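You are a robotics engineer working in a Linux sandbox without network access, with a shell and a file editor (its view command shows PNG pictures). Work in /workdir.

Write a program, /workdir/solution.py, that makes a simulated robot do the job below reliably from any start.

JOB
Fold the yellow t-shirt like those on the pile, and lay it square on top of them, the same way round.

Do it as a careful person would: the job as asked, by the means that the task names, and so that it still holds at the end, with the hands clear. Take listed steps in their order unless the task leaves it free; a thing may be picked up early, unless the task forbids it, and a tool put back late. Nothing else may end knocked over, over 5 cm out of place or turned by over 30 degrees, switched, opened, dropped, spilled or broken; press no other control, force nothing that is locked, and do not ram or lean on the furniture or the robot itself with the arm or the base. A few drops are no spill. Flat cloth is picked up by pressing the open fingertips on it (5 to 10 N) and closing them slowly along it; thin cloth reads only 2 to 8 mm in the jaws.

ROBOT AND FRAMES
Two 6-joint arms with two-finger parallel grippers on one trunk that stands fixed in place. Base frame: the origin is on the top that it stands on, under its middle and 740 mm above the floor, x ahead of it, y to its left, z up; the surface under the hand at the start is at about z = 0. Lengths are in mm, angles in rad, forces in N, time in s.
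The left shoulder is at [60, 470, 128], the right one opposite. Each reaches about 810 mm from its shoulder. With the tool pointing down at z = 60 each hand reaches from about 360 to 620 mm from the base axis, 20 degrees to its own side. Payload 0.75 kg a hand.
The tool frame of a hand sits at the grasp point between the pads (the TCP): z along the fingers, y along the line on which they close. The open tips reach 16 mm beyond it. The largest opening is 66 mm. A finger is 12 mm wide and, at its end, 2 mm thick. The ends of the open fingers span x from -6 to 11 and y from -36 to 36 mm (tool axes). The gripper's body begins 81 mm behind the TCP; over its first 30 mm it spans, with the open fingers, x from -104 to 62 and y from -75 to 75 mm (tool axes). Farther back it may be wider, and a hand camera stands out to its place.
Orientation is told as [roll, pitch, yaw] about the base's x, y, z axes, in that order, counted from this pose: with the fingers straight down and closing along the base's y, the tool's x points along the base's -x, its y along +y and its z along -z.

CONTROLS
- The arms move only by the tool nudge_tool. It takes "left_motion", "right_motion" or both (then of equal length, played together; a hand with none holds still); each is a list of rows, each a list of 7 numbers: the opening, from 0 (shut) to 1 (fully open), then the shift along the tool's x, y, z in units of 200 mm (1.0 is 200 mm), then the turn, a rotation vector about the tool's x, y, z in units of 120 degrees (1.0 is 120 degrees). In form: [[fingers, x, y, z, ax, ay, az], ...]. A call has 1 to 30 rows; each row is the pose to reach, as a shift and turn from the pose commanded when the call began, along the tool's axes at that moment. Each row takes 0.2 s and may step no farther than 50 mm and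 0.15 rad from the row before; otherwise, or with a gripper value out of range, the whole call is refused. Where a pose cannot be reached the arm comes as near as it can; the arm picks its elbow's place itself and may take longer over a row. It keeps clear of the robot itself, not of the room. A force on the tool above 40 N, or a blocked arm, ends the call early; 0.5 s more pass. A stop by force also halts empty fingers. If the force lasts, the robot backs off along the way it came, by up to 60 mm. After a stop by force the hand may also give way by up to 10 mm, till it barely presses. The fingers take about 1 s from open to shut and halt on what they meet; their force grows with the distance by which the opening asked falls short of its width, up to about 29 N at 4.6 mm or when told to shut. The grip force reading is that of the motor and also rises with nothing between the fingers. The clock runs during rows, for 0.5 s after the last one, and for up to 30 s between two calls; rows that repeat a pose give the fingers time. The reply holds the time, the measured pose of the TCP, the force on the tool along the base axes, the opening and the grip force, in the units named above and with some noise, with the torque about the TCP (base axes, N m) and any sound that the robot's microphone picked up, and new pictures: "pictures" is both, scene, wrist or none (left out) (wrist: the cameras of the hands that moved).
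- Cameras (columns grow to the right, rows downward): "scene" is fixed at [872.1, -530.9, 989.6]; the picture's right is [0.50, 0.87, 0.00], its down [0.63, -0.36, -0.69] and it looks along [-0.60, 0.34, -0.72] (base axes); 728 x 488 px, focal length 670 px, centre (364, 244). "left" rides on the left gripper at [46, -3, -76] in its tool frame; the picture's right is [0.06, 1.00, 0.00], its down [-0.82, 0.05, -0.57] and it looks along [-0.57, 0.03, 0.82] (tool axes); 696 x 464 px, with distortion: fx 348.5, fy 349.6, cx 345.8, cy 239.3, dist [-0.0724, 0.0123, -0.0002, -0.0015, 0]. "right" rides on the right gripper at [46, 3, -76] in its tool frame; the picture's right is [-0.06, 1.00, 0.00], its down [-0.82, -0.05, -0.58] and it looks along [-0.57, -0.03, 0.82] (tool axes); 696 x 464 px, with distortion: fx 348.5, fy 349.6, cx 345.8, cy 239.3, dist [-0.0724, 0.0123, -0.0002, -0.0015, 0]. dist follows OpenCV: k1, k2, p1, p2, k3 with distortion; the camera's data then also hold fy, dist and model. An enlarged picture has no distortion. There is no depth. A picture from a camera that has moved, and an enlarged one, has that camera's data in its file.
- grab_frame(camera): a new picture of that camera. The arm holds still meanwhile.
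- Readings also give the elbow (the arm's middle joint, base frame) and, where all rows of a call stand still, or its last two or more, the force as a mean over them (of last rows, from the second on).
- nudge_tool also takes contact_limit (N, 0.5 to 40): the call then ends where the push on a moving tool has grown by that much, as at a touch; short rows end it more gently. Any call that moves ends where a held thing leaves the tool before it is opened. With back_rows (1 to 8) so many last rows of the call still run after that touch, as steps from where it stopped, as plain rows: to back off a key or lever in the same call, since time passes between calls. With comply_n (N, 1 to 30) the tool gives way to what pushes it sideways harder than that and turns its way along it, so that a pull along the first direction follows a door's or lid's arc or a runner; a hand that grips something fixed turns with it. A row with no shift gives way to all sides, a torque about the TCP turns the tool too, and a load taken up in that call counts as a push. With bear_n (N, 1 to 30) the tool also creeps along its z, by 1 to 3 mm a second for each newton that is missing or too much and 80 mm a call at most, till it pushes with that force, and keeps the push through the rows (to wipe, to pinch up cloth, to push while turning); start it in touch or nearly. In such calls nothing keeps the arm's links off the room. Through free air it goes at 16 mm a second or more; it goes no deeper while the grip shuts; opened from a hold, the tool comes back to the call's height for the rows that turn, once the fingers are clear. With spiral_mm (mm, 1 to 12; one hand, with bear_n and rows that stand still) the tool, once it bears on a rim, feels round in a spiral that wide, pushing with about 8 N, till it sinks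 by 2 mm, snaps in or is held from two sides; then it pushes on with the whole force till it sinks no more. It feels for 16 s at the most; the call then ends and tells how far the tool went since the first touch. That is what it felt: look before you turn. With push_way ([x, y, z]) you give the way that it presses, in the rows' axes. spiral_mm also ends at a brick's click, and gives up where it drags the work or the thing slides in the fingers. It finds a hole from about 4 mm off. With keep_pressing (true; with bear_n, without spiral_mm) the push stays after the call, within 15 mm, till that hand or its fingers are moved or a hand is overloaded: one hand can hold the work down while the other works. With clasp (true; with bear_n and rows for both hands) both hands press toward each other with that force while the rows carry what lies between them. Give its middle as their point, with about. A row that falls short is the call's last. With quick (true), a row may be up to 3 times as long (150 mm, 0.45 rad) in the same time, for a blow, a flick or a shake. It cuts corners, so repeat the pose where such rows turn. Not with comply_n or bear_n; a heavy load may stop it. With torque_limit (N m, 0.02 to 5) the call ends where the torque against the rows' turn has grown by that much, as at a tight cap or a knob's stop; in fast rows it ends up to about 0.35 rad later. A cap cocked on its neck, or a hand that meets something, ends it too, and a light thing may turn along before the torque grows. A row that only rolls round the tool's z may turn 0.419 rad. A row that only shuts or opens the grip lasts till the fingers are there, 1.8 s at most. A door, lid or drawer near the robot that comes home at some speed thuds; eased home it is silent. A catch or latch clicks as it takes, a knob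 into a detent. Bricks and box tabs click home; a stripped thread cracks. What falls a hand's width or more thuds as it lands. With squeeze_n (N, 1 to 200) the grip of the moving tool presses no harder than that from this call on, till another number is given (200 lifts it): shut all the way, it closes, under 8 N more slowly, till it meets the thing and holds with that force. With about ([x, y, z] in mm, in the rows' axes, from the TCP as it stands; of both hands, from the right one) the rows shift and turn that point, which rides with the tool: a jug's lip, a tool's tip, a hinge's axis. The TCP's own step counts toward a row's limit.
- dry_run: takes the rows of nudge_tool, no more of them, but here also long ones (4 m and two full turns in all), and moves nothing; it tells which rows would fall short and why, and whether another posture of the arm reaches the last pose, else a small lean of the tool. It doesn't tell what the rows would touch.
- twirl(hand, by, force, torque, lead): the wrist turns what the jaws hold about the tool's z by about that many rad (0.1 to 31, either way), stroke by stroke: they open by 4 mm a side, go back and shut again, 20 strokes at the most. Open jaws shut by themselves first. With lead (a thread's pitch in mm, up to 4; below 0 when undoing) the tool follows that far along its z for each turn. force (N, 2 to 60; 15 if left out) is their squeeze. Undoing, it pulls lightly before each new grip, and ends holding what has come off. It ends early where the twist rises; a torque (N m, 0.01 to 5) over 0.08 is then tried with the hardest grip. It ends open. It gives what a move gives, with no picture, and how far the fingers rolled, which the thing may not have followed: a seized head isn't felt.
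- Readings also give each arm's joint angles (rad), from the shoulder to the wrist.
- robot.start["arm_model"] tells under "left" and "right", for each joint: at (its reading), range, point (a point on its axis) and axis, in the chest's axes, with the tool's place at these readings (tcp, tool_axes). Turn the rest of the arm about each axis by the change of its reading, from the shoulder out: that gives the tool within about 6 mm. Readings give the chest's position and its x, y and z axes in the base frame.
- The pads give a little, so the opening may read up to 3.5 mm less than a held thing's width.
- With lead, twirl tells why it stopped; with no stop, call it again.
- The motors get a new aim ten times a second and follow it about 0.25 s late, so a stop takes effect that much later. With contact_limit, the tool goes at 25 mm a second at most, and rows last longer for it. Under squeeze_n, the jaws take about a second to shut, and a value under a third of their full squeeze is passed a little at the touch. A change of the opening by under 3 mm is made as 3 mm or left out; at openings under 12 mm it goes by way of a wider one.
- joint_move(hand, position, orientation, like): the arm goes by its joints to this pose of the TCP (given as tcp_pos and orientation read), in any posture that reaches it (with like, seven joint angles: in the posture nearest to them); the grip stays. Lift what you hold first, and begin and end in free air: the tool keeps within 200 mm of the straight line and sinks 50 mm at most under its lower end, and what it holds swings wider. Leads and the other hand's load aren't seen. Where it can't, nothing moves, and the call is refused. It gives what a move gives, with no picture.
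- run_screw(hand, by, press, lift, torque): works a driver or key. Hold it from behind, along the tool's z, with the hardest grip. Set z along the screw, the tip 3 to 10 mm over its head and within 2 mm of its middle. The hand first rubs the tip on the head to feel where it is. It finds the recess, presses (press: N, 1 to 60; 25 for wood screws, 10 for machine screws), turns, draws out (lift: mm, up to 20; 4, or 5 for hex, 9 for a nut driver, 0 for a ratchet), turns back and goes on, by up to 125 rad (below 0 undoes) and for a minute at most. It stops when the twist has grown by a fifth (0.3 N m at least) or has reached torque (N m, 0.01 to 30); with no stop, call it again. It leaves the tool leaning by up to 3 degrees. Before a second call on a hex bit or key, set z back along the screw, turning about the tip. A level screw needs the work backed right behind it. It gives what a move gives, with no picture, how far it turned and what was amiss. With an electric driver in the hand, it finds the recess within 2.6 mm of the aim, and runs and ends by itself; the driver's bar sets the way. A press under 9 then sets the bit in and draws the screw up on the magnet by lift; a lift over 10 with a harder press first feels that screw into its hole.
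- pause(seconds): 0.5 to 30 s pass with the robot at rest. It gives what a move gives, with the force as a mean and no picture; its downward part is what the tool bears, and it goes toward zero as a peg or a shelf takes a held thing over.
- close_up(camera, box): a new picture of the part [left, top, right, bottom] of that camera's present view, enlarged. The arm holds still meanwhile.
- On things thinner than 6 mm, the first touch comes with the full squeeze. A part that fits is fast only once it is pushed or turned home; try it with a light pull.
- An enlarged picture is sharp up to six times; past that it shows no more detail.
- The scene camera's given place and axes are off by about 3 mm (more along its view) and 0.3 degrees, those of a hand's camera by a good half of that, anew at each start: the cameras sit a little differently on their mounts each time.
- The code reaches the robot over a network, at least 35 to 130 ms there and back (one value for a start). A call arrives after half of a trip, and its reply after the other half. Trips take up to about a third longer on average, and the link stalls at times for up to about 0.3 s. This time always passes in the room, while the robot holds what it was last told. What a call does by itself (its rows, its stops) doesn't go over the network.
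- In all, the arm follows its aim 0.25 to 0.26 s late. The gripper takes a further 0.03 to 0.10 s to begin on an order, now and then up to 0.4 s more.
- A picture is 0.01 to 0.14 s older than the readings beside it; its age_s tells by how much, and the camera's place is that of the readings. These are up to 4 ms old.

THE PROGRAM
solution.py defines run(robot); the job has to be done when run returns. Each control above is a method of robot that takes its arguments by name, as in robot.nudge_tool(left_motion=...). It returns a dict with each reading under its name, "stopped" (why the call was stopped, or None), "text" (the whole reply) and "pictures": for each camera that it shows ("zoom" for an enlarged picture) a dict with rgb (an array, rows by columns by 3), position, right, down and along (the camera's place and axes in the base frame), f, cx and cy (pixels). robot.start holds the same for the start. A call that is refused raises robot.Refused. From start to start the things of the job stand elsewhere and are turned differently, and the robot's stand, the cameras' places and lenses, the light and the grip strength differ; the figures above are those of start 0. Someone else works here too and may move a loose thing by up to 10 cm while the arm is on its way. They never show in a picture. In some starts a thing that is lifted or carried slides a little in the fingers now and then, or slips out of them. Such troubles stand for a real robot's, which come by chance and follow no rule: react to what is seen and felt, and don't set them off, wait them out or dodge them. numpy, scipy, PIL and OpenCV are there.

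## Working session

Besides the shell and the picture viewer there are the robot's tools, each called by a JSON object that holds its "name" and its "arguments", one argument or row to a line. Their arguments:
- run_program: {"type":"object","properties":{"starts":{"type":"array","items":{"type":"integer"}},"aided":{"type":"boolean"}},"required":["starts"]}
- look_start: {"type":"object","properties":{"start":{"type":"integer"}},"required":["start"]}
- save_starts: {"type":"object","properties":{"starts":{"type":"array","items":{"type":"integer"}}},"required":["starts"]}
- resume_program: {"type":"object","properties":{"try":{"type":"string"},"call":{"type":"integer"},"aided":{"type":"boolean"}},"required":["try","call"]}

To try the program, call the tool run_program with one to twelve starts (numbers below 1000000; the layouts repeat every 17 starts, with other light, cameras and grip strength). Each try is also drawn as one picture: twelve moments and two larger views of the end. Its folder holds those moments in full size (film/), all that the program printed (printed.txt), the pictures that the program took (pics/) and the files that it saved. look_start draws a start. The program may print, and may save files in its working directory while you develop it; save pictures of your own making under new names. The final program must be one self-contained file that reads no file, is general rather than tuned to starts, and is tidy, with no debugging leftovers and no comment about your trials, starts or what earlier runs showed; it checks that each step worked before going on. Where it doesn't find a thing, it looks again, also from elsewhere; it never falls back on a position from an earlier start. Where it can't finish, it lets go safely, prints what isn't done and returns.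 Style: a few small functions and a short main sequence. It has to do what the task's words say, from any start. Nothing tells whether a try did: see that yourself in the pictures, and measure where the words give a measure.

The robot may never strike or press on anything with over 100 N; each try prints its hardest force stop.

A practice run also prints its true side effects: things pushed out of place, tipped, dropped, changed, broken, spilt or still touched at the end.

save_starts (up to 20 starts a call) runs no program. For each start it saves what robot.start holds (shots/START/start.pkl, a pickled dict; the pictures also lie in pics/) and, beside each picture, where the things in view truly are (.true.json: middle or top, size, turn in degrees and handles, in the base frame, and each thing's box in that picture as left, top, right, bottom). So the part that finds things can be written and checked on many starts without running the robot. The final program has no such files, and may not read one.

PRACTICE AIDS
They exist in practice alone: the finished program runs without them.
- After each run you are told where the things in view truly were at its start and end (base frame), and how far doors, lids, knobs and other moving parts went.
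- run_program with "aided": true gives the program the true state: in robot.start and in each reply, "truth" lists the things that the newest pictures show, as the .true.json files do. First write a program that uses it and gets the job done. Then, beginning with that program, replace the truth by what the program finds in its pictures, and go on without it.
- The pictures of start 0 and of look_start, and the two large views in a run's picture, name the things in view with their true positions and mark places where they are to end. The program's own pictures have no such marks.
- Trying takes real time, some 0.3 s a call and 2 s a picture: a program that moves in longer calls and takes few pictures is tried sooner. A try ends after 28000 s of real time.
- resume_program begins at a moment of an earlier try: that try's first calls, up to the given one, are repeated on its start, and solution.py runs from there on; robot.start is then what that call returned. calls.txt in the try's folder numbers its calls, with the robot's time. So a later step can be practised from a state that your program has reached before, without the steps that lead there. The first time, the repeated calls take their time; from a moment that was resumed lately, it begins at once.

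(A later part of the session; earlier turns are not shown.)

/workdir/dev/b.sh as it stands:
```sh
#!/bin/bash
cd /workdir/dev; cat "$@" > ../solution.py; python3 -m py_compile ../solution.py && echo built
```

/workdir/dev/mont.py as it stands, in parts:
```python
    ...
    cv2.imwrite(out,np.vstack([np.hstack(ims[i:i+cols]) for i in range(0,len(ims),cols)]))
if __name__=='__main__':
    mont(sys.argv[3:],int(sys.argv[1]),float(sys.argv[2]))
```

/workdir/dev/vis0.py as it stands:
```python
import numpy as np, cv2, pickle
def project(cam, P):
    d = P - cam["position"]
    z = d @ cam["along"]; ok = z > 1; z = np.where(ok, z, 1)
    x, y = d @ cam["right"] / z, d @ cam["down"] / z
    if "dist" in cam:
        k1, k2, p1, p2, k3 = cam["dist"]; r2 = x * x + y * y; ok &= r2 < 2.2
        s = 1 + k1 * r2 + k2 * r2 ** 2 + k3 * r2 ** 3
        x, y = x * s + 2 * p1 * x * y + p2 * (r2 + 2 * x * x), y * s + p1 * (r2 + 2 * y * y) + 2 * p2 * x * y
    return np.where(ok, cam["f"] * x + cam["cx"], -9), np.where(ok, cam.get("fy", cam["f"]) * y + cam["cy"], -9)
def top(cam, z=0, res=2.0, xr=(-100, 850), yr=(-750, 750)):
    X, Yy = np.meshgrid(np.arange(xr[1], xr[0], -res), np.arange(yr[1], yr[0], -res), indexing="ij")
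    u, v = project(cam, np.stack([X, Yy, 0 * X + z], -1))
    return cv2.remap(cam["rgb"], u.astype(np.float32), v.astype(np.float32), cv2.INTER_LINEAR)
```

View /tmp/m.png

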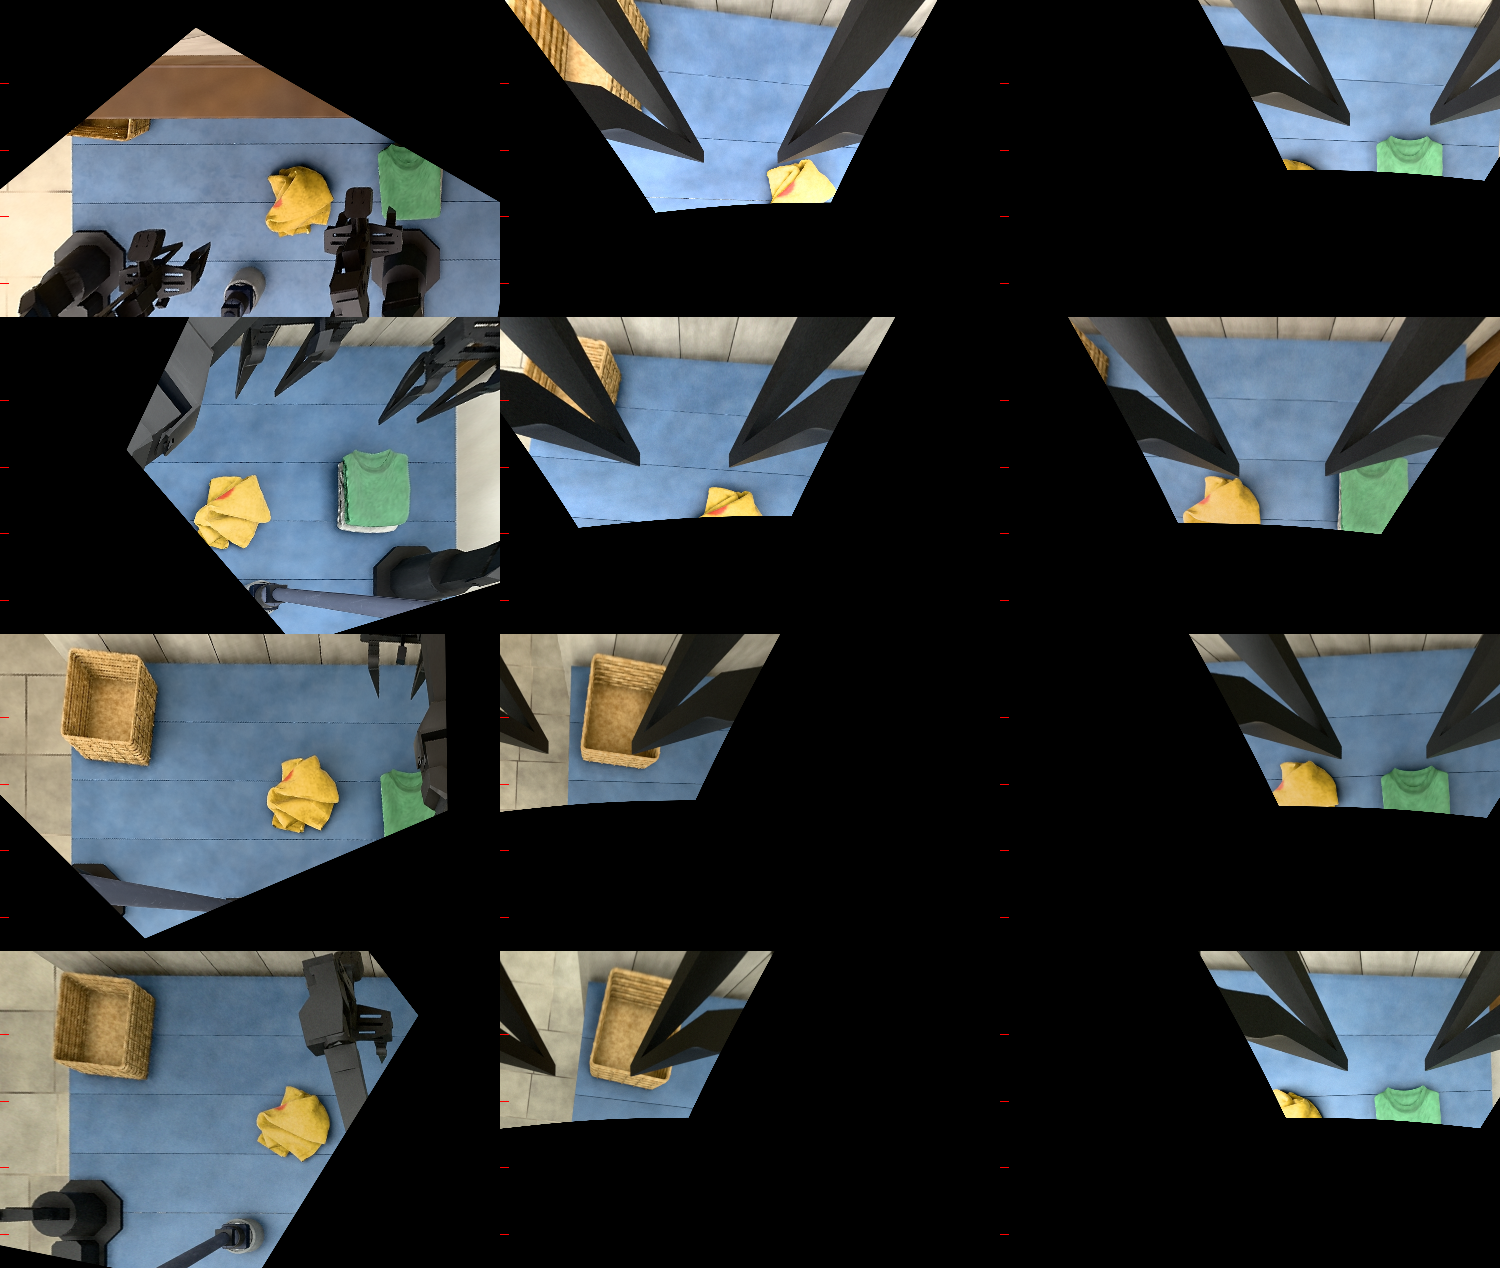

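```bash
cd /workdir/dev; cat > core.py <<'EOF'
import cv2
import numpy as np
from scipy import ndimage, optimize
from scipy.spatial.transform import Rotation

HANDS = ("left", "right")
SIDE = {"left": 1.0, "right": -1.0}
FINGERS_DOWN = np.diag([-1.0, 1.0, -1.0])
UPPER_ARM, FOREARM, TOOL = 305.9, 300.0, 200.0
TIP = 16.0
JAW = 66.0


def vec(*a):
    return np.array(a, float)


def unit(v):
    return np.asarray(v, float) / (np.linalg.norm(v) + 1e-9)


def rot(v):
    return Rotation.from_rotvec(v).as_matrix()


def rotvec(m):
    return Rotation.from_matrix(m).as_rotvec()


def at(xy, z):
    return vec(xy[0], xy[1], z)


def angle(v):
    return np.arctan2(v[1], v[0])


def way(a):
    return vec(np.cos(a), np.sin(a))


def wrap(a, period=2 * np.pi):
    return (a + period / 2) % period - period / 2


def shoulder(hand):
    return vec(60, 470 * SIDE[hand], 128)


def heading(hand, p):
    return angle(p[:2] - shoulder(hand)[:2])


def joints(hand, p, axes):
    """Joint angles for a tool pose, or None where the wrist is out of reach."""
    w = p - TOOL * axes[:, 2] - shoulder(hand)
    span = np.linalg.norm(w)
    if not 170 < span < 598:
        return None
    bend = np.arccos((span ** 2 - UPPER_ARM ** 2 - FOREARM ** 2) / (2 * UPPER_ARM * FOREARM))
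    lean = np.arctan2(np.hypot(w[0], w[1]), w[2]) - np.arctan2(FOREARM * np.sin(bend), UPPER_ARM + FOREARM * np.cos(bend))
    m = (rot(vec(0, 0, angle(w))) @ rot(vec(0, lean + bend, 0))).T @ axes
    return vec(angle(w), lean - 0.197, bend + 0.197, np.arctan2(m[1, 2], m[0, 2]),
               np.arccos(np.clip(m[2, 2], -1, 1)), np.arctan2(m[2, 1], -m[2, 0]))


def reachable(hand, p, axes):
    q = joints(hand, p, axes)
    return q is not None and abs(q[0]) < 1.31 and q[1] < 1.19 and q[4] < 2.12 and abs(q[5]) < 3.0


def tool_axes(yaw, lean):
    """Fingers down and turned by yaw, the tips then swung toward the level vector lean by its length."""
    return rot(vec(lean[1], -lean[0], 0)) @ rot(vec(0, 0, yaw)) @ FINGERS_DOWN


def eased(hand, p, yaw, lean):
    """The asked lean, with as little outward lean added as brings p within reach."""
    out = way(heading(hand, p))

    def fits(extra):
        q = joints(hand, p, tool_axes(yaw, lean + extra * out))
        return q is not None and q[4] < 2.1

    if fits(0):
        return lean
    high = next((t for t in np.arange(0.1, 2.3, 0.1) if fits(t)), None)
    if high is None:
        d = p - shoulder(hand)
        return out * np.arctan2(np.hypot(d[0], d[1]), -d[2])
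    low = high - 0.1
    for _ in range(5):
        mid = (low + high) / 2
        low, high = (low, mid) if fits(mid) else (mid, high)
    return lean + high * out


class Aim:
    """Where a hand is to be: place, yaw, lean of the fingers and opening (0 to 1)."""

    def __init__(self, p, yaw, lean=(0, 0), grip=0.0):
        self.p, self.yaw, self.lean, self.grip = np.array(p, float), yaw, np.array(lean, float), grip

    def but(self, **changes):
        return Aim(**{**vars(self), **changes})

    def toward(self, other, t):
        return Aim(**{k: v + t * (vars(other)[k] - v) for k, v in vars(self).items()})

    def pose(self, hand):
        return self.p, tool_axes(self.yaw, eased(hand, self.p, self.yaw, self.lean))


class Arms:
    """Moves the hands along lists of aims and keeps track of what they were last told."""

    def __init__(self, robot):
        self.robot, self.reply = robot, robot.start
        self.aim, self.told = {}, {}
        for hand in HANDS:
            self.resync(hand, 1.0 if self.gap(hand) > 15 else 0.0)

    def gap(self, hand):
        return self.reply[hand + "_finger_gap"]

    def read(self, hand):
        turn = Rotation.from_euler("xyz", self.reply[hand + "_orientation"]).as_matrix()
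        return vec(*self.reply[hand + "_tcp_pos"]), turn @ FINGERS_DOWN

    def resync(self, hand, grip):
        p, axes = self.told[hand] = self.read(hand)
        lean = unit(axes[:2, 2]) * np.arccos(np.clip(-axes[2, 2], -1, 1))
        upright = rot(vec(-lean[1], lean[0], 0)) @ axes
        yaw = heading(hand, p) + wrap(angle(-upright[:, 0]) - heading(hand, p))
        self.aim[hand] = Aim(p, yaw, lean, grip)

    def rows(self, paths, step, turn):
        """Cuts the paths into rows of even pace that both hands play together."""
        legs = max(len(path) for path in paths.values())
        dense = {hand: [(*self.told[hand], self.aim[hand])] for hand in paths}
        for k in range(legs):
            ends = {h: (dense[h][-1][2], path[min(k, len(path) - 1)]) for h, path in paths.items()}
            n = int(max(np.linalg.norm(b.p - a.p) / 6 + (abs(b.yaw - a.yaw) + np.linalg.norm(b.lean - a.lean)) / 0.03 for a, b in ends.values())) + 1
            for hand, (a, b) in ends.items():
                dense[hand] += [(*c.pose(hand), c) for c in (a.toward(b, t) for t in np.arange(1, n + 1) / n)]
        cost = np.max([[max(np.linalg.norm(b[0] - a[0]) / step, np.linalg.norm(rotvec(a[1].T @ b[1])) / turn, 1e-4)
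                        for a, b in zip(d, d[1:])] for d in dense.values()], axis=0)
        clock = np.r_[0, np.cumsum(cost)]
        count = int(np.ceil(clock[-1]))
        rows = {hand: [] for hand in paths}
        for s in np.interp(np.arange(1, count + 1) * clock[-1] / count, clock, np.arange(len(clock))):
            i = min(int(s), len(clock) - 2)
            for hand, d in dense.items():
                (p, axes, a), (q, later, b), t = d[i], d[i + 1], s - i
                rows[hand].append((p + t * (q - p), axes @ rot(t * rotvec(axes.T @ later)), a.toward(b, t)))
        return rows

    def play(self, rows, pictures="none", **options):
        """Sends the rows; False where a call was stopped or a hand fell short."""
        count = len(next(iter(rows.values())))
        for i in range(0, count, 30):
            motions = {}
            for hand, part in rows.items():
                p0, axes0 = self.told[hand]
                motions[hand + "_motion"] = [
                    [float(np.clip(a.grip, 0, 1)), *map(float, axes0.T @ (p - p0) / 200), *map(float, rotvec(axes0.T @ axes) / np.radians(120))]
                    for p, axes, a in part[i:i + 30]]
            self.reply = self.robot.nudge_tool(**motions, pictures=pictures if i + 30 >= count else "none", **options)
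            cut = bool(self.reply["stopped"]) or "out of reach" in self.reply["text"]
            for hand, part in rows.items():
                p, axes, self.aim[hand] = part[i:i + 30][-1]
                if cut:
                    self.resync(hand, self.aim[hand].grip)
                else:
                    self.told[hand] = (p + 0.3 * (self.read(hand)[0] - p), axes)
            if cut:
                return False
        return True

    def move(self, paths, step=46.0, turn=0.14, rest=0, **options):
        rows = self.rows(paths, step, turn)
        return self.play({hand: part + part[-1:] * rest for hand, part in rows.items()}, **options)

    def grip(self, hands, opening, rest=0, **options):
        return self.play({h: [(*self.told[h], self.aim[h].but(grip=opening))] * (1 + rest) for h in hands}, **options)
EOF
cat > dbg.py <<'EOF'
import pickle, time
class Spy:
    """development only: logs every call"""
    def __init__(s, robot):
        s._r = robot; s.start = robot.start; s.Refused = robot.Refused; s.n = 0; s.log = []; s.f = open("log.txt", "w"); s.t0 = time.time(); s.last = robot.start
        s.rec("start", {}, robot.start)
    def say(s, *a):
        s.f.write("## " + " ".join(str(np.round(x, 2)) if isinstance(x, (np.ndarray, float)) else str(x) for x in a) + "\n"); s.f.flush()
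    def yellow(s):
        for _, _, r in s.log[::-1]:
            for t in r.get("truth", []):
                if "yellow" in t["name"]: return t
    def rec(s, name, kw, r):
        s.log.append((name, kw, {k: ({c: {a: b for a, b in p.items() if a != "rgb"} for c, p in v.items()} if k == "pictures" else v) for k, v in r.items()}))
        t = f"{s.n} {name[:5]} t={r.get('time_s', 0):.1f} w={time.time() - s.t0:.0f}"
        for h in HANDS:
            if h + "_motion" in kw: t += f" | {h[0]}{len(kw[h + '_motion'])} {np.round(r[h + '_tcp_pos']).astype(int).tolist()} F{np.round(r[h + '_wrist_force']).astype(int).tolist()} g{r[h + '_finger_gap']}/{r[h + '_grasp_force']:.0f}"
        t += "".join(f" {k}={v}" for k, v in kw.items() if not k.endswith("motion") and v != "none")
        ex = [l for l in r["text"].split("\n") if not l.startswith(("time_s", "left_", "right_", "chest", "left joints", "right joints"))]
        if ex and name != "close_up": t += " !! " + " / ".join(ex)[:260]
        for y in r.get("truth", []):
            if "yellow" in y["name"] and "own_corners" in y: t += f"\n      Y {np.array(y['own_corners'] + [y['neck']], int).tolist()} open {y['lies_open']} top {y['top_z']:.0f}"
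        s.f.write(t + "\n"); s.f.flush()
    def __getattr__(s, name):
        fn = getattr(s._r, name)
        def call(**kw):
            r = fn(**kw); s.n += 1; s.rec(name, kw, r); return r
        return call
    def dump(s): pickle.dump(s.log, open("log.pkl", "wb"))
EOF
cat > e4.py <<'EOF'
def look_aim(h): return Aim(vec(200, 200 * SIDE[h], 410), -0.25 * SIDE[h], grip=1.0)
def look(A, hands=HANDS):
    A.move({h: [A.aim[h].but(p=at(A.aim[h].p, max(A.aim[h].p[2], 130))), look_aim(h)] for h in hands}, rest=1, pictures="both")
def pinch_aim(h, p, close_dir, opening):
    yaw = heading(h, p) + wrap(angle(close_dir) - np.pi / 2 - heading(h, p), np.pi)
    for t in np.arange(0, 1.0, 0.05):
        a = Aim(at(p, TIP), yaw, t * way(yaw), opening)
        if all(reachable(h, at(p, z), tool_axes(a.yaw, a.lean)) for z in (10, 60)): return a
    return a
def pinch(A, aims):
    A.move({h: [a.but(p=at(a.p, 110), grip=1.0), a.but(p=at(a.p, 50), grip=1.0)] for h, a in aims.items()}, pictures="wrist")
    for h in aims: A.told[h] = (A.read(h)[0], A.told[h][1])
    A.move({h: [a.but(p=at(a.p, 22))] for h, a in aims.items()})
    A.play({h: [(*A.told[h], A.aim[h])] * 3 for h in aims}, bear_n=7)
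    A.grip(aims, 0.0, rest=1, bear_n=7, pictures="wrist")
    for h in aims:
        A.told[h] = (A.read(h)[0] - vec(0, 0, 4), A.told[h][1]); A.aim[h] = A.aim[h].but(p=A.told[h][0])
def shake(A, hands, d, n=2):
    rows = {h: [(A.told[h][0] + s * d, A.told[h][1], A.aim[h]) for s in (-1, 0) * n + (0,)] for h in hands}
    A.play(rows, quick=True)
def tail(A, h, p, c):
    d = unit((c - p)[:2]); pinch(A, {h: pinch_aim(h, p[:2] + 20 * d, way(angle(d) + np.pi / 2), 0.7)})
def hang_drag(A, S):
    h = "left"; a = A.aim[h]; top = vec(330, 20, 630)
    A.move({h: [a.but(p=at(a.p, 120)), Aim(top, heading(h, top))]}, pictures="scene")
    shake(A, [h], vec(0, 0, 110))
    A.move({h: [Aim(vec(330, -40, 540), heading(h, top)), Aim(vec(320, 250, 170), heading(h, top)), Aim(vec(310, 480, 35), -1.3)]}, pictures="scene")
def run(robot):
    S = Spy(robot); A = Arms(S)
    try:
        look(A); y = S.yellow(); c = vec(*y["centre"]); K = np.array(y["own_corners"])
        tail(A, "left", K[3], c); hang_drag(A, S); A.grip(["left"], 1.0); look(A)
        y = S.yellow(); K = np.array(y["own_corners"]); i = np.argmin(K[:, 1]); S.say("tail", i)
        tail(A, "left", K[i], vec(*y["centre"])); hang_drag(A, S); look(A, ["right"])
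        y = S.yellow(); K = np.array(y["own_corners"]); j = np.argmin(K[:, 1]); S.say("tail", j)
        tail(A, "right", K[j], vec(*y["centre"]))
        D = np.linalg.norm(A.read("left")[0] - A.read("right")[0]); S.say("D", D)
        def both(x, z, w=D): return {h: Aim(vec(x, 30 + SIDE[h] * w / 2, z), -1.57 * SIDE[h], way(-1.57 * SIDE[h]) * 0.4) for h in HANDS}
        def path(*st): return {h: [s[h] for s in st] for h in HANDS}
        A.move(path({h: A.aim[h].but(p=at(A.aim[h].p, 100)) for h in HANDS}, both(400, 450)), pictures="both")
        shake(A, HANDS, vec(0, 0, 100))
        A.move(path(both(560, 400), both(330, 120), both(210, 30)), pictures="scene")
        A.grip(HANDS, 1.0); look(A)
        y = S.yellow(); K = np.array(y["own_corners"]); c = vec(*y["centre"]); s = K[2:][np.argsort(-K[2:, 1])]
        aims = {}
        for h, p in zip(HANDS, s):
            d = unit((c - p)[:2]); aims[h] = pinch_aim(h, p[:2] + 20 * d, way(angle(d) + np.pi / 2), 0.7)
        pinch(A, aims)
        A.move(path({h: A.aim[h].but(p=at(A.aim[h].p, 100)) for h in HANDS}, both(400, 500, 400)), pictures="both")
        for w in (430, 460, 490):
            A.move(path(both(400, 500, w)), rest=2, pictures="both")
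            if A.reply["left_mean force"][1] < -9: break
        shake(A, HANDS, vec(0, 0, 100))
        A.move(path(both(600, 470, w), both(330, 120, w), both(190, 30, w)), pictures="scene")
        A.grip(HANDS, 1.0); look(A)
    finally: S.dump()
EOF
./b.sh core.py dbg.py e4.py
```

```text
built
```

{"name": "run_program", "arguments": {
  "starts": [9,15,16,6,3,1],
  "aided": true
}}

```text
start 9: the program ran to its end; ended at 118 s after 39 calls; force stops 0; side effects: none; picture: runs/006_start9/film.png
truly, at the start (base frame, mm): yellow t-shirt middle [260.0, 65.0, 22.0], its own corners (two of the hem, then the upper outer ends) [[217.0, 30.0, 3.0], [263.0, 72.0, 2.0], [308.0, 14.0, 1.0], [189.0, 166.0, 2.0]], the middle of its top edge [296.0, 111.0, 2.0], 22% lying open; folded green t-shirt middle [321.0, -335.0, 31.0], turned -89.0 degrees; folded white t-shirt middle [320.0, -343.0, 10.0], turned -91.0 degrees
truly, at the end (base frame, mm): yellow t-shirt middle [291.0, 36.0, 5.0], its own corners (two of the hem, then the upper outer ends) [[500.0, -118.0, 2.0], [476.0, 198.0, 12.0], [198.0, 275.0, 1.0], [194.0, -209.0, 15.0]], the middle of its top edge [274.0, 32.0, 6.0], 73% lying open; folded green t-shirt middle [321.0, -335.0, 31.0], turned -89.0 degrees; folded white t-shirt middle [320.0, -343.0, 10.0], turned -91.0 degrees

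start 15: the program ran to its end; ended at 95 s after 38 calls; force stops 5, the hardest at 40 N; side effects: none; picture: runs/006_start15/film.png
truly, at the start (base frame, mm): yellow t-shirt middle [313.0, 64.0, 22.0], its own corners (two of the hem, then the upper outer ends) [[261.0, 43.0, 3.0], [318.0, 69.0, 2.0], [342.0, 0.0, 1.0], [276.0, 181.0, 2.0]], the middle of its top edge [361.0, 96.0, 2.0], 22% lying open; folded green t-shirt middle [321.0, -335.0, 31.0], turned -89.0 degrees; folded white t-shirt middle [320.0, -343.0, 10.0], turned -91.0 degrees
truly, at the end (base frame, mm): yellow t-shirt middle [286.0, -56.0, 12.0], its own corners (two of the hem, then the upper outer ends) [[365.0, 195.0, 2.0], [482.0, -80.0, 3.0], [199.0, -206.0, 11.0], [147.0, -100.0, 5.0]], the middle of its top edge [236.0, -133.0, 41.0], 57% lying open; folded green t-shirt middle [321.0, -335.0, 31.0], turned -89.0 degrees; folded white t-shirt middle [320.0, -343.0, 10.0], turned -91.0 degrees

start 16: the program ran to its end; ended at 101 s after 39 calls; force stops 0; side effects: none; picture: runs/006_start16/film.png
truly, at the start (base frame, mm): yellow t-shirt middle [386.0, -5.0, 22.0], its own corners (two of the hem, then the upper outer ends) [[334.0, -25.0, 3.0], [391.0, 0.0, 2.0], [415.0, -69.0, 1.0], [350.0, 112.0, 2.0]], the middle of its top edge [434.0, 27.0, 2.0], 22% lying open; folded green t-shirt middle [321.0, -335.0, 31.0], turned -89.0 degrees; folded white t-shirt middle [320.0, -343.0, 10.0], turned -91.0 degrees
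truly, at the end (base frame, mm): yellow t-shirt middle [291.0, 22.0, 6.0], its own corners (two of the hem, then the upper outer ends) [[489.0, -152.0, 2.0], [491.0, 158.0, 4.0], [210.0, 272.0, 5.0], [185.0, -217.0, 15.0]], the middle of its top edge [273.0, 27.0, 6.0], 75% lying open; folded green t-shirt middle [321.0, -335.0, 31.0], turned -89.0 degrees; folded white t-shirt middle [320.0, -343.0, 10.0], turned -91.0 degrees

start 6: the program ran to its end; ended at 100 s after 39 calls; force stops 0; side effects: none; picture: runs/006_start6/film.png
truly, at the start (base frame, mm): yellow t-shirt middle [347.0, 53.0, 22.0], its own corners (two of the hem, then the upper outer ends) [[308.0, 13.0, 3.0], [349.0, 60.0, 2.0], [400.0, 7.0, 1.0], [266.0, 145.0, 2.0]], the middle of its top edge [378.0, 102.0, 2.0], 22% lying open; folded green t-shirt middle [321.0, -335.0, 31.0], turned -89.0 degrees; folded white t-shirt middle [320.0, -343.0, 10.0], turned -91.0 degrees
truly, at the end (base frame, mm): yellow t-shirt middle [239.0, -89.0, 12.0], its own corners (two of the hem, then the upper outer ends) [[420.0, -212.0, 2.0], [353.0, 79.0, 10.0], [261.0, 52.0, 20.0], [198.0, -255.0, 1.0]], the middle of its top edge [253.0, -52.0, 6.0], 48% lying open; folded green t-shirt middle [321.0, -335.0, 31.0], turned -89.0 degrees; folded white t-shirt middle [320.0, -343.0, 10.0], turned -91.0 degrees

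start 3: the program ran to its end; ended at 101 s after 39 calls; force stops 0; side effects: none; picture: runs/006_start3/film.png
truly, at the start (base frame, mm): yellow t-shirt middle [286.0, -7.0, 22.0], its own corners (two of the hem, then the upper outer ends) [[253.0, -51.0, 3.0], [287.0, 0.0, 2.0], [344.0, -47.0, 1.0], [194.0, 74.0, 2.0]], the middle of its top edge [310.0, 45.0, 2.0], 22% lying open; folded green t-shirt middle [321.0, -335.0, 31.0], turned -89.0 degrees; folded white t-shirt middle [320.0, -343.0, 10.0], turned -91.0 degrees
truly, at the end (base frame, mm): yellow t-shirt middle [244.0, 141.0, 10.0], its own corners (two of the hem, then the upper outer ends) [[302.0, -84.0, 2.0], [424.0, 184.0, 2.0], [209.0, 313.0, 1.0], [165.0, -9.0, 17.0]], the middle of its top edge [307.0, 141.0, 6.0], 52% lying open; folded green t-shirt middle [321.0, -335.0, 31.0], turned -89.0 degrees; folded white t-shirt middle [320.0, -343.0, 10.0], turned -91.0 degrees

start 1: the program ran to its end; ended at 105 s after 39 calls; force stops 0; side effects: none; picture: runs/006_start1/film.png
truly, at the start (base frame, mm): yellow t-shirt middle [349.0, 70.0, 22.0], its own corners (two of the hem, then the upper outer ends) [[330.0, 18.0, 3.0], [348.0, 77.0, 2.0], [416.0, 49.0, 1.0], [237.0, 121.0, 2.0]], the middle of its top edge [357.0, 127.0, 2.0], 22% lying open; folded green t-shirt middle [371.0, -285.0, 31.0], turned -89.0 degrees; folded white t-shirt middle [370.0, -293.0, 10.0], turned -91.0 degrees
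truly, at the end (base frame, mm): yellow t-shirt middle [393.0, 267.0, 19.0], its own corners (two of the hem, then the upper outer ends) [[494.0, 318.0, 2.0], [448.0, 362.0, 19.0], [252.0, 224.0, 19.0], [450.0, 238.0, 1.0]], the middle of its top edge [400.0, 220.0, 42.0], 31% lying open; folded green t-shirt middle [371.0, -285.0, 31.0], turned -89.0 degrees; folded white t-shirt middle [370.0, -293.0, 10.0], turned -91.0 degrees
```

```bash
cd /workdir/runs; cat 006_start9/log.txt | cut -c1-230 | grep -v "^      Y" ; grep -h '!!' 006_start*/log.txt | cut -c1-330 | head -20; cat > /workdir/dev/tops.py <<'EOF'
import sys,pickle,glob,os,cv2,numpy as np
sys.path.insert(0,'/workdir/dev')
from vis0 import *
def load(run):
    L=pickle.load(open(run+'/log.pkl','rb'))
    return L
def cam(run,L,i,c):
    p=dict(L[i][2]['pictures'][c]); p['rgb']=cv2.imread(f'{run}/pics/{i:03d}_{c}.png')[...,::-1].copy(); return p
if __name__=='__main__':
    rows=[]
    for run in sys.argv[1:]:
        L=load(run); ims=[]
        for i,(n,kw,r) in enumerate(L):
            if i and 'right' in r.get('pictures',{}) and abs(r['right_tcp_pos'][2]-410)<15 and abs(r['right_tcp_pos'][0]-200)<15:
                ms=[top(cam(run,L,i,c),res=3.0,xr=(100,700),yr=(-350,550)) for c in ('left','right') if c in r['pictures']]
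                m=np.max(ms,0)[...,::-1].copy(); cv2.putText(m,f"{run[-7:]} {i}",(3,12),0,.4,(0,0,255)); ims.append(m)
        ims=(ims+[ims[0]*0]*6)[1:5]
        rows.append(np.hstack(ims))
    cv2.imwrite('/tmp/m.png',np.vstack(rows))
EOF
python3 /workdir/dev/tops.py 006_start*
```

```text
0 start t=0.0 w=0
1 nudge t=2.0 w=5 | l6 [201, 199, 407] F[2, -3, 3] g66.0/0 | r6 [200, -199, 408] F[2, 5, 7] g66.0/0 pictures=both
2 nudge t=4.5 w=9 | l9 [203, 148, 56] F[0, 0, 1] g66.0/0 pictures=wrist
3 nudge t=5.9 w=17 | l1 [202, 148, 23] F[1, -1, 10] g45.9/0
4 nudge t=7.1 w=24 | l3 [202, 148, 23] F[0, 0, 10] g45.9/0 bear_n=7
5 nudge t=13.0 w=68 | l2 [206, 150, 23] F[2, 2, 8] g6.6/16 pictures=wrist bear_n=7
6 nudge t=17.6 w=100 | l19 [322, 21, 626] F[3, -4, 7] g5.1/33 pictures=scene
7 nudge t=20.8 w=117 | l5 [321, 21, 629] F[-4, 7, -12] g5.1/33 quick=True
8 nudge t=26.1 w=156 | l23 [306, 478, 37] F[2, -1, 3] g4.8/33 pictures=scene
9 nudge t=27.7 w=167 | l1 [306, 478, 35] F[2, 0, 2] g66.0/0
10 nudge t=31.1 w=177 | l13 [199, 203, 408] F[1, 1, -1] g66.0/0 | r13 [199, -200, 408] F[-1, 0, -2] g66.0/0 pictures=both
## tail 2
11 nudge t=33.8 w=180 | l10 [401, 207, 56] F[1, -1, 3] g66.0/0 pictures=wrist
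12 nudge t=34.7 w=183 | l1 [401, 207, 21] F[2, -2, 1] g45.9/0
13 nudge t=36.0 w=194 | l3 [402, 206, 19] F[0, 1, 16] g45.9/0 bear_n=7
14 nudge t=41.8 w=250 | l2 [402, 205, 19] F[0, -1, 9] g4.2/9 pictures=wrist bear_n=7
15 nudge t=46.6 w=302 | l19 [330, 21, 622] F[4, -5, 7] g4.2/9 pictures=scene
16 nudge t=49.6 w=322 | l5 [320, 30, 626] F[-3, 6, -10] g4.2/10 quick=True
17 nudge t=54.9 w=375 | l23 [312, 479, 37] F[1, 0, 2] g4.2/9 pictures=scene
18 nudge t=55.9 w=388 | r2 [198, -202, 410] F[0, 0, -2] g66.0/0 pictures=both
## tail 0
19 nudge t=59.5 w=428 | r14 [359, 83, 58] F[1, 2, 2] g66.0/0 pictures=wrist
20 nudge t=60.4 w=437 | r1 [360, 84, 23] F[2, 1, 3] g45.9/0
21 nudge t=61.7 w=455 | r3 [360, 85, 22] F[-4, -8, 6] g46.2/0 bear_n=7
22 nudge t=67.6 w=529 | r2 [356, 90, 22] F[-6, -8, 9] g6.3/5 pictures=wrist bear_n=7
## D 391.96
23 nudge t=71.0 w=573 | l13 [400, 230, 447] F[-5, 3, -7] g4.2/9 | r13 [405, -172, 433] F[9, 5, 9] g5.7/4 pictures=both
24 nudge t=73.9 w=595 | l5 [402, 229, 446] F[-7, 3, -11] g4.2/9 | r5 [402, -176, 439] F[-8, -4, -9] g5.7/4 quick=True
25 nudge t=78.4 w=638 | l17 [212, 227, 30] F[5, -4, -1] g4.2/9 | r17 [211, -164, 28] F[3, 4, -1] g3.3/34 pictures=scene
26 nudge t=80.9 w=661 | l1 [212, 227, 30] F[-1, 0, 0] g65.7/0 | r1 [210, -164, 28] F[-2, 0, 0] g66.0/0
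27 nudge t=84.4 w=679 | l14 [198, 199, 411] F[-1, 6, -8] g66.0/0 | r14 [198, -203, 407] F[-1, -2, -6] g66.0/0 pictures=both
28 nudge t=88.4 w=686 | l16 [204, 225, 58] F[0, -2, 2] g66.0/0 | r16 [410, -116, 55] F[1, 0, 2] g66.0/0 pictures=wrist
29 nudge t=89.3 w=689 | l1 [207, 231, 22] F[0, -1, 2] g45.9/0 | r1 [413, -115, 21] F[0, 0, 2] g45.9/0
30 nudge t=90.6 w=702 | l3 [208, 231, 19] F[0, 1, 11] g45.9/0 | r3 [414, -114, 19] F[0, 0, 13] g46.5/2 bear_n=7
31 nudge t=96.4 w=756 | l2 [211, 232, 19] F[2, 0, 9] g2.1/34 | r2 [414, -114, 18] F[-1, -2, 8] g3.6/4 pictures=wrist bear_n=7
32 nudge t=100.0 w=788 | l14 [398, 235, 492] F[-1, 0, -4] g2.1/33 | r14 [403, -174, 485] F[0, 1, -3] g3.3/4 pictures=both
33 nudge t=101.3 w=799 | l3 [399, 248, 496] F[3, -2, 2] g2.1/33 | r3 [400, -189, 496] F[-2, 0, -4] g3.3/3 pictures=both
34 nudge t=102.6 w=809 | l3 [396, 263, 501] F[-6, 0, -10] g2.1/33 | r3 [398, -204, 499] F[-4, -3, -8] g3.3/4 pictures=both
35 nudge t=103.9 w=817 | l3 [398, 275, 500] F[1, -2, 0] g2.1/33 | r3 [400, -217, 499] F[2, 1, 2] g3.3/3 pictures=both
36 nudge t=107.2 w=830 | l5 [395, 276, 501] F[-6, 0, -12] g2.1/33 | r5 [398, -215, 503] F[-6, -1, -10] g3.3/4 quick=True
37 nudge t=112.1 w=853 | l21 [192, 271, 31] F[3, -3, 0] g2.1/33 | r21 [191, -215, 30] F[2, 5, -2] g2.4/32 pictures=scene
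38 nudge t=114.2 w=862 | l1 [192, 272, 31] F[0, 1, -2] g65.7/0 | r1 [192, -215, 29] F[0, 0, -1] g65.7/0
39 nudge t=117.7 w=868 | l14 [196, 204, 411] F[-2, 5, -7] g65.7/0 | r14 [198, -203, 411] F[-2, -4, -7] g65.7/0 pictures=both
19 nudge t=53.7 w=429 | r13 [225, 71, 212] F[0, -1, 2] g65.9/0 pictures=wrist !! right hand out of reach, approached as far as the arm can: row 8 (row 8: the arm would meet the robot's body; short by 7.0 mm and 0.017 rad)
20 nudge t=55.0 w=445 | r6 [226, 72, 211] F[0, 1, 2] g62.9/0 !! right hand out of reach, approached as far as the arm can: row 1 (row 1: the arm would meet the robot's body; short by 38.0 mm and 0.07 rad)
28 nudge t=78.7 w=686 | l15 [295, 219, 291] F[0, -1, 4] g65.6/0 | r15 [224, -36, 298] F[-1, -5, -1] g65.9/0 pictures=wrist !! right hand out of reach, approached as far as the arm can: row 5 (row 5: the arm would meet the robot's body; short by 17.0 mm and 0.035 rad)
29 nudge t=79.6 w=687 | l10 [309, 222, 258] F[1, -1, 2] g65.6/0 | r10 [225, -35, 297] F[-2, -5, -2] g65.9/0 !! right hand out of reach, approached as far as the arm can: row 1 (row 1: the arm would meet the robot's body; short by 43.0 mm and 0.07 rad)
6 nudge t=15.0 w=87 | l19 [296, 111, 315] F[3, -3, 4] g0.0/25 pictures=scene !! stopped in row 8 (left hand): the held thing left the tool; the commanded pose is now the measured one
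15 nudge t=37.1 w=165 | l16 [332, 26, 49] F[1, -1, 2] g7.8/22 pictures=scene !! stops so far: 1, the hardest at 40 N / stopped in row 3 (left hand): the force on the tool passed its limit at 40 N (the readings are from after the stop); the commanded pose is now the measured one
16 nudge t=38.1 w=174 | l5 [336, 20, 23] F[-1, 2, 2] g7.8/22 quick=True !! stops so far: 2, the hardest at 40 N / stopped in row 3 (left hand): the force on the tool passed its limit at 40 N (the readings are from after the stop); the commanded pose is now the measured one
17 nudge t=44.8 w=227 | l30 [316, 360, 105] F[5, -1, 0] g7.5/21 !! stops so far: 2, the hardest at 40 N
18 nudge t=46.0 w=245 | l3 [314, 476, 41] F[1, -1, 5] g7.5/21 pictures=scene !! stops so far: 2, the hardest at 40 N
19 nudge t=47.0 w=262 | r2 [198, -200, 409] F[-3, -3, -6] g66.0/0 pictures=both !! stops so far: 2, the hardest at 40 N
20 nudge t=50.9 w=322 | r16 [260, 287, 52] F[0, 1, 2] g66.0/0 pictures=wrist !! stops so far: 2, the hardest at 40 N
21 nudge t=52.2 w=341 | r1 [261, 285, 40] F[-3, -4, 3] g45.9/0 !! right hand out of reach, approached as far as the arm can: row 1 (row 1: joint 2 at its end (1 is at the shoulder); short by 20.0 mm and 0.017 rad) / stops so far: 2, the hardest at 40 N
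22 nudge t=53.2 w=355 | r3 [261, 285, 39] F[-2, -4, 4] g45.9/0 bear_n=7 !! right hand out of reach, approached as far as the arm can: row 2 (row 2: joint 2 at its end (1 is at the shoulder); short by 0.0 mm and 0.0 rad) / stops so far: 2, the hardest at 40 N
23 nudge t=54.8 w=378 | r2 [260, 285, 39] F[-2, -3, 2] g0.0/25 pictures=wrist bear_n=7 !! right hand out of reach, approached as far as the arm can: row 2 (row 2: joint 2 at its end (1 is at the shoulder); short by 0.0 mm and 0.0 rad) / stops so far: 2, the hardest at 40 N
24 nudge t=56.1 w=398 | l14 [312, 471, 101] F[1, -1, 2] g7.5/21 | r14 [264, 262, 26] F[-2, -6, 1] g0.0/0 pictures=both !! stops so far: 3, the hardest at 40 N / stopped in row 4 (right hand): the force on the tool passed its limit at 40 N (the readings are from after the stop); the commanded pose is now the measured one
25 nudge t=57.1 w=414 | l5 [319, 472, 30] F[-1, -1, 12] g7.2/21 | r5 [257, 269, 12] F[-2, -3, 2] g0.0/0 quick=True !! right hand out of reach, approached as far as the arm can: row 1 (row 1: joint 2 at its end (1 is at the shoulder); short by 62.0 mm and 0.0 rad) / stops so far: 4, the hardest at 40 N / stopped in row 2 (right h
26 nudge t=63.4 w=502 | l28 [212, 129, 27] F[5, -5, 4] g7.2/20 | r28 [209, -71, 34] F[2, 4, -1] g0.0/0 pictures=scene !! stops so far: 4, the hardest at 40 N
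27 nudge t=65.0 w=523 | l1 [205, 129, 26] F[0, -3, 5] g65.7/0 | r1 [208, -72, 33] F[2, 5, -2] g65.7/0 !! stops so far: 4, the hardest at 40 N
28 nudge t=68.5 w=546 | l14 [205, 198, 405] F[-1, 4, -6] g66.0/0 | r14 [201, -202, 406] F[0, 0, -4] g65.7/0 pictures=both !! stops so far: 4, the hardest at 40 N
29 nudge t=71.4 w=554 | l11 [390, 156, 50] F[1, 0, 2] g66.0/0 | r11 [273, 102, 58] F[-1, -2, 0] g65.7/0 pictures=wrist !! stops so far: 4, the hardest at 40 N[ WARN:0@0.035] global loadsave.cpp:275 findDecoder imread_('006_start1/pics/010_left.png'): can't open/read file: check file path/integrity
Traceback (most recent call last):
  File "/workdir/dev/tops.py", line 15, in <module>
    ms=[top(cam(run,L,i,c),res=3.0,xr=(100,700),yr=(-350,550)) for c in ('left','right') if c in r['pictures']]
            ~~~^^^^^^^^^^^
  File "/workdir/dev/tops.py", line 8, in cam
    p=dict(L[i][2]['pictures'][c]); p['rgb']=cv2.imread(f'{run}/pics/{i:03d}_{c}.png')[...,::-1].copy(); return p
                                             ~~~~~~~~~~~~~~~~~~~~~~~~~~~~~~~~~~~~~~~~~^^^^^^^^^^
TypeError: 'NoneType' object is not subscriptable
```

View /tmp/m.png

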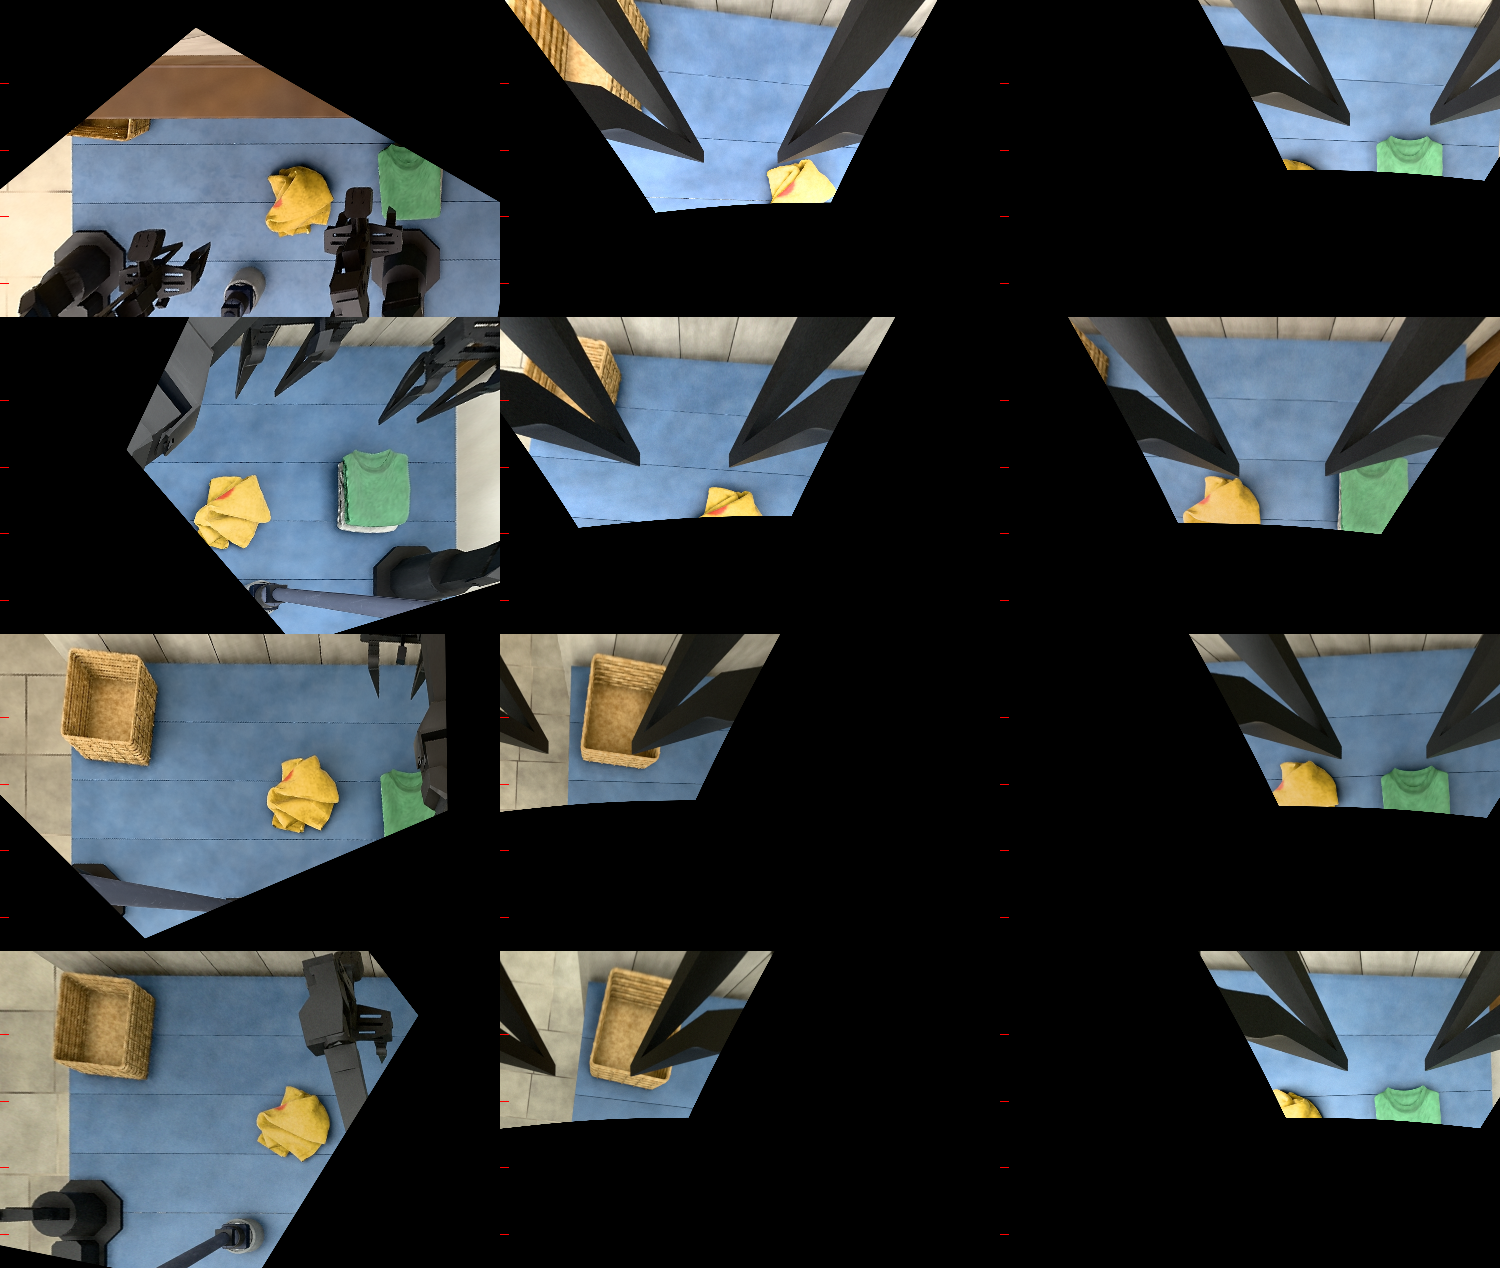

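```bash
rm -f /tmp/m.png; cd /workdir/runs; ls 006_start1/pics | grep png | tr '\n' ' '; echo;  ls 006_start9/pics | grep png | tr '\n' ' '; grep -n pictures 006_start1/log.txt | cut -c1-12 | tr '\n' ' '
```

```text
000_left.png 000_right.png 000_scene.png 001_left.png 001_right.png 001_scene.png 002_left.png 006_left.png 007_scene.png 009_scene.png 011_left.png 011_right.png 011_scene.png 012_left.png 016_left.png 017_scene.png 019_scene.png 020_right.png 020_scene.png 021_right.png 025_right.png 026_left.png 026_right.png 026_scene.png 028_scene.png 030_left.png 030_right.png 030_scene.png 031_left.png 031_right.png 034_left.png 034_right.png 036_left.png 036_right.png 036_scene.png 037_left.png 037_right.png 037_scene.png 038_left.png 038_right.png 038_scene.png 039_left.png 039_right.png 039_scene.png 041_scene.png 043_left.png 043_right.png 043_scene.png 
000_left.png 000_right.png 000_scene.png 001_left.png 001_right.png 001_scene.png 002_left.png 006_left.png 008_scene.png 010_scene.png 012_left.png 012_right.png 012_scene.png 013_left.png 016_left.png 018_scene.png 020_scene.png 021_right.png 021_scene.png 022_right.png 026_right.png 028_left.png 028_right.png 028_scene.png 030_scene.png 032_left.png 032_right.png 032_scene.png 033_left.png 033_right.png 037_left.png 037_right.png 039_left.png 039_right.png 039_scene.png 040_left.png 040_right.png 040_scene.png 041_left.png 041_right.png 041_scene.png 042_left.png 042_right.png 042_scene.png 044_scene.png 046_left.png 046_right.png 046_scene.png 3:1 nudge t= 5:2 nudge t= 11:5 nudge t 13:6 nudge t 17:8 nudge t 21:10 nudge  24:11 nudge  30:14 nudge  32:15 nudge  36:17 nudge  38:18 nudge  41:19 nudge  47:22 nudge  50:23 nudge  54:25 nudge  58:27 nudge  60:28 nudge  66:31 nudge  68:32 nudge  70:33 nudge  72:34 nudge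  74:35 nudge  78:37 nudge  82:39 nudge  
```

```bash
rm -f /tmp/m.png; cd /workdir/runs; python3 - <<'EOF'
import re
s=open('/workdir/dev/tops.py').read()
s=s.replace('''    return L
''','''    n=sorted({int(os.path.basename(f)[:3]) for f in glob.glob(run+'/pics/*.png')}); k=0
    for _,_,r in L:
        if r.get('pictures'):
            r['num']=n[k]; k+=1
    return L
''').replace("{i:03d}_{c}","{L[i][2][\"num\"]:03d}_{c}")
open('/workdir/dev/tops.py','w').write(s)
EOF
python3 /workdir/dev/tops.py 006_start*
```

```text
(no output)
```

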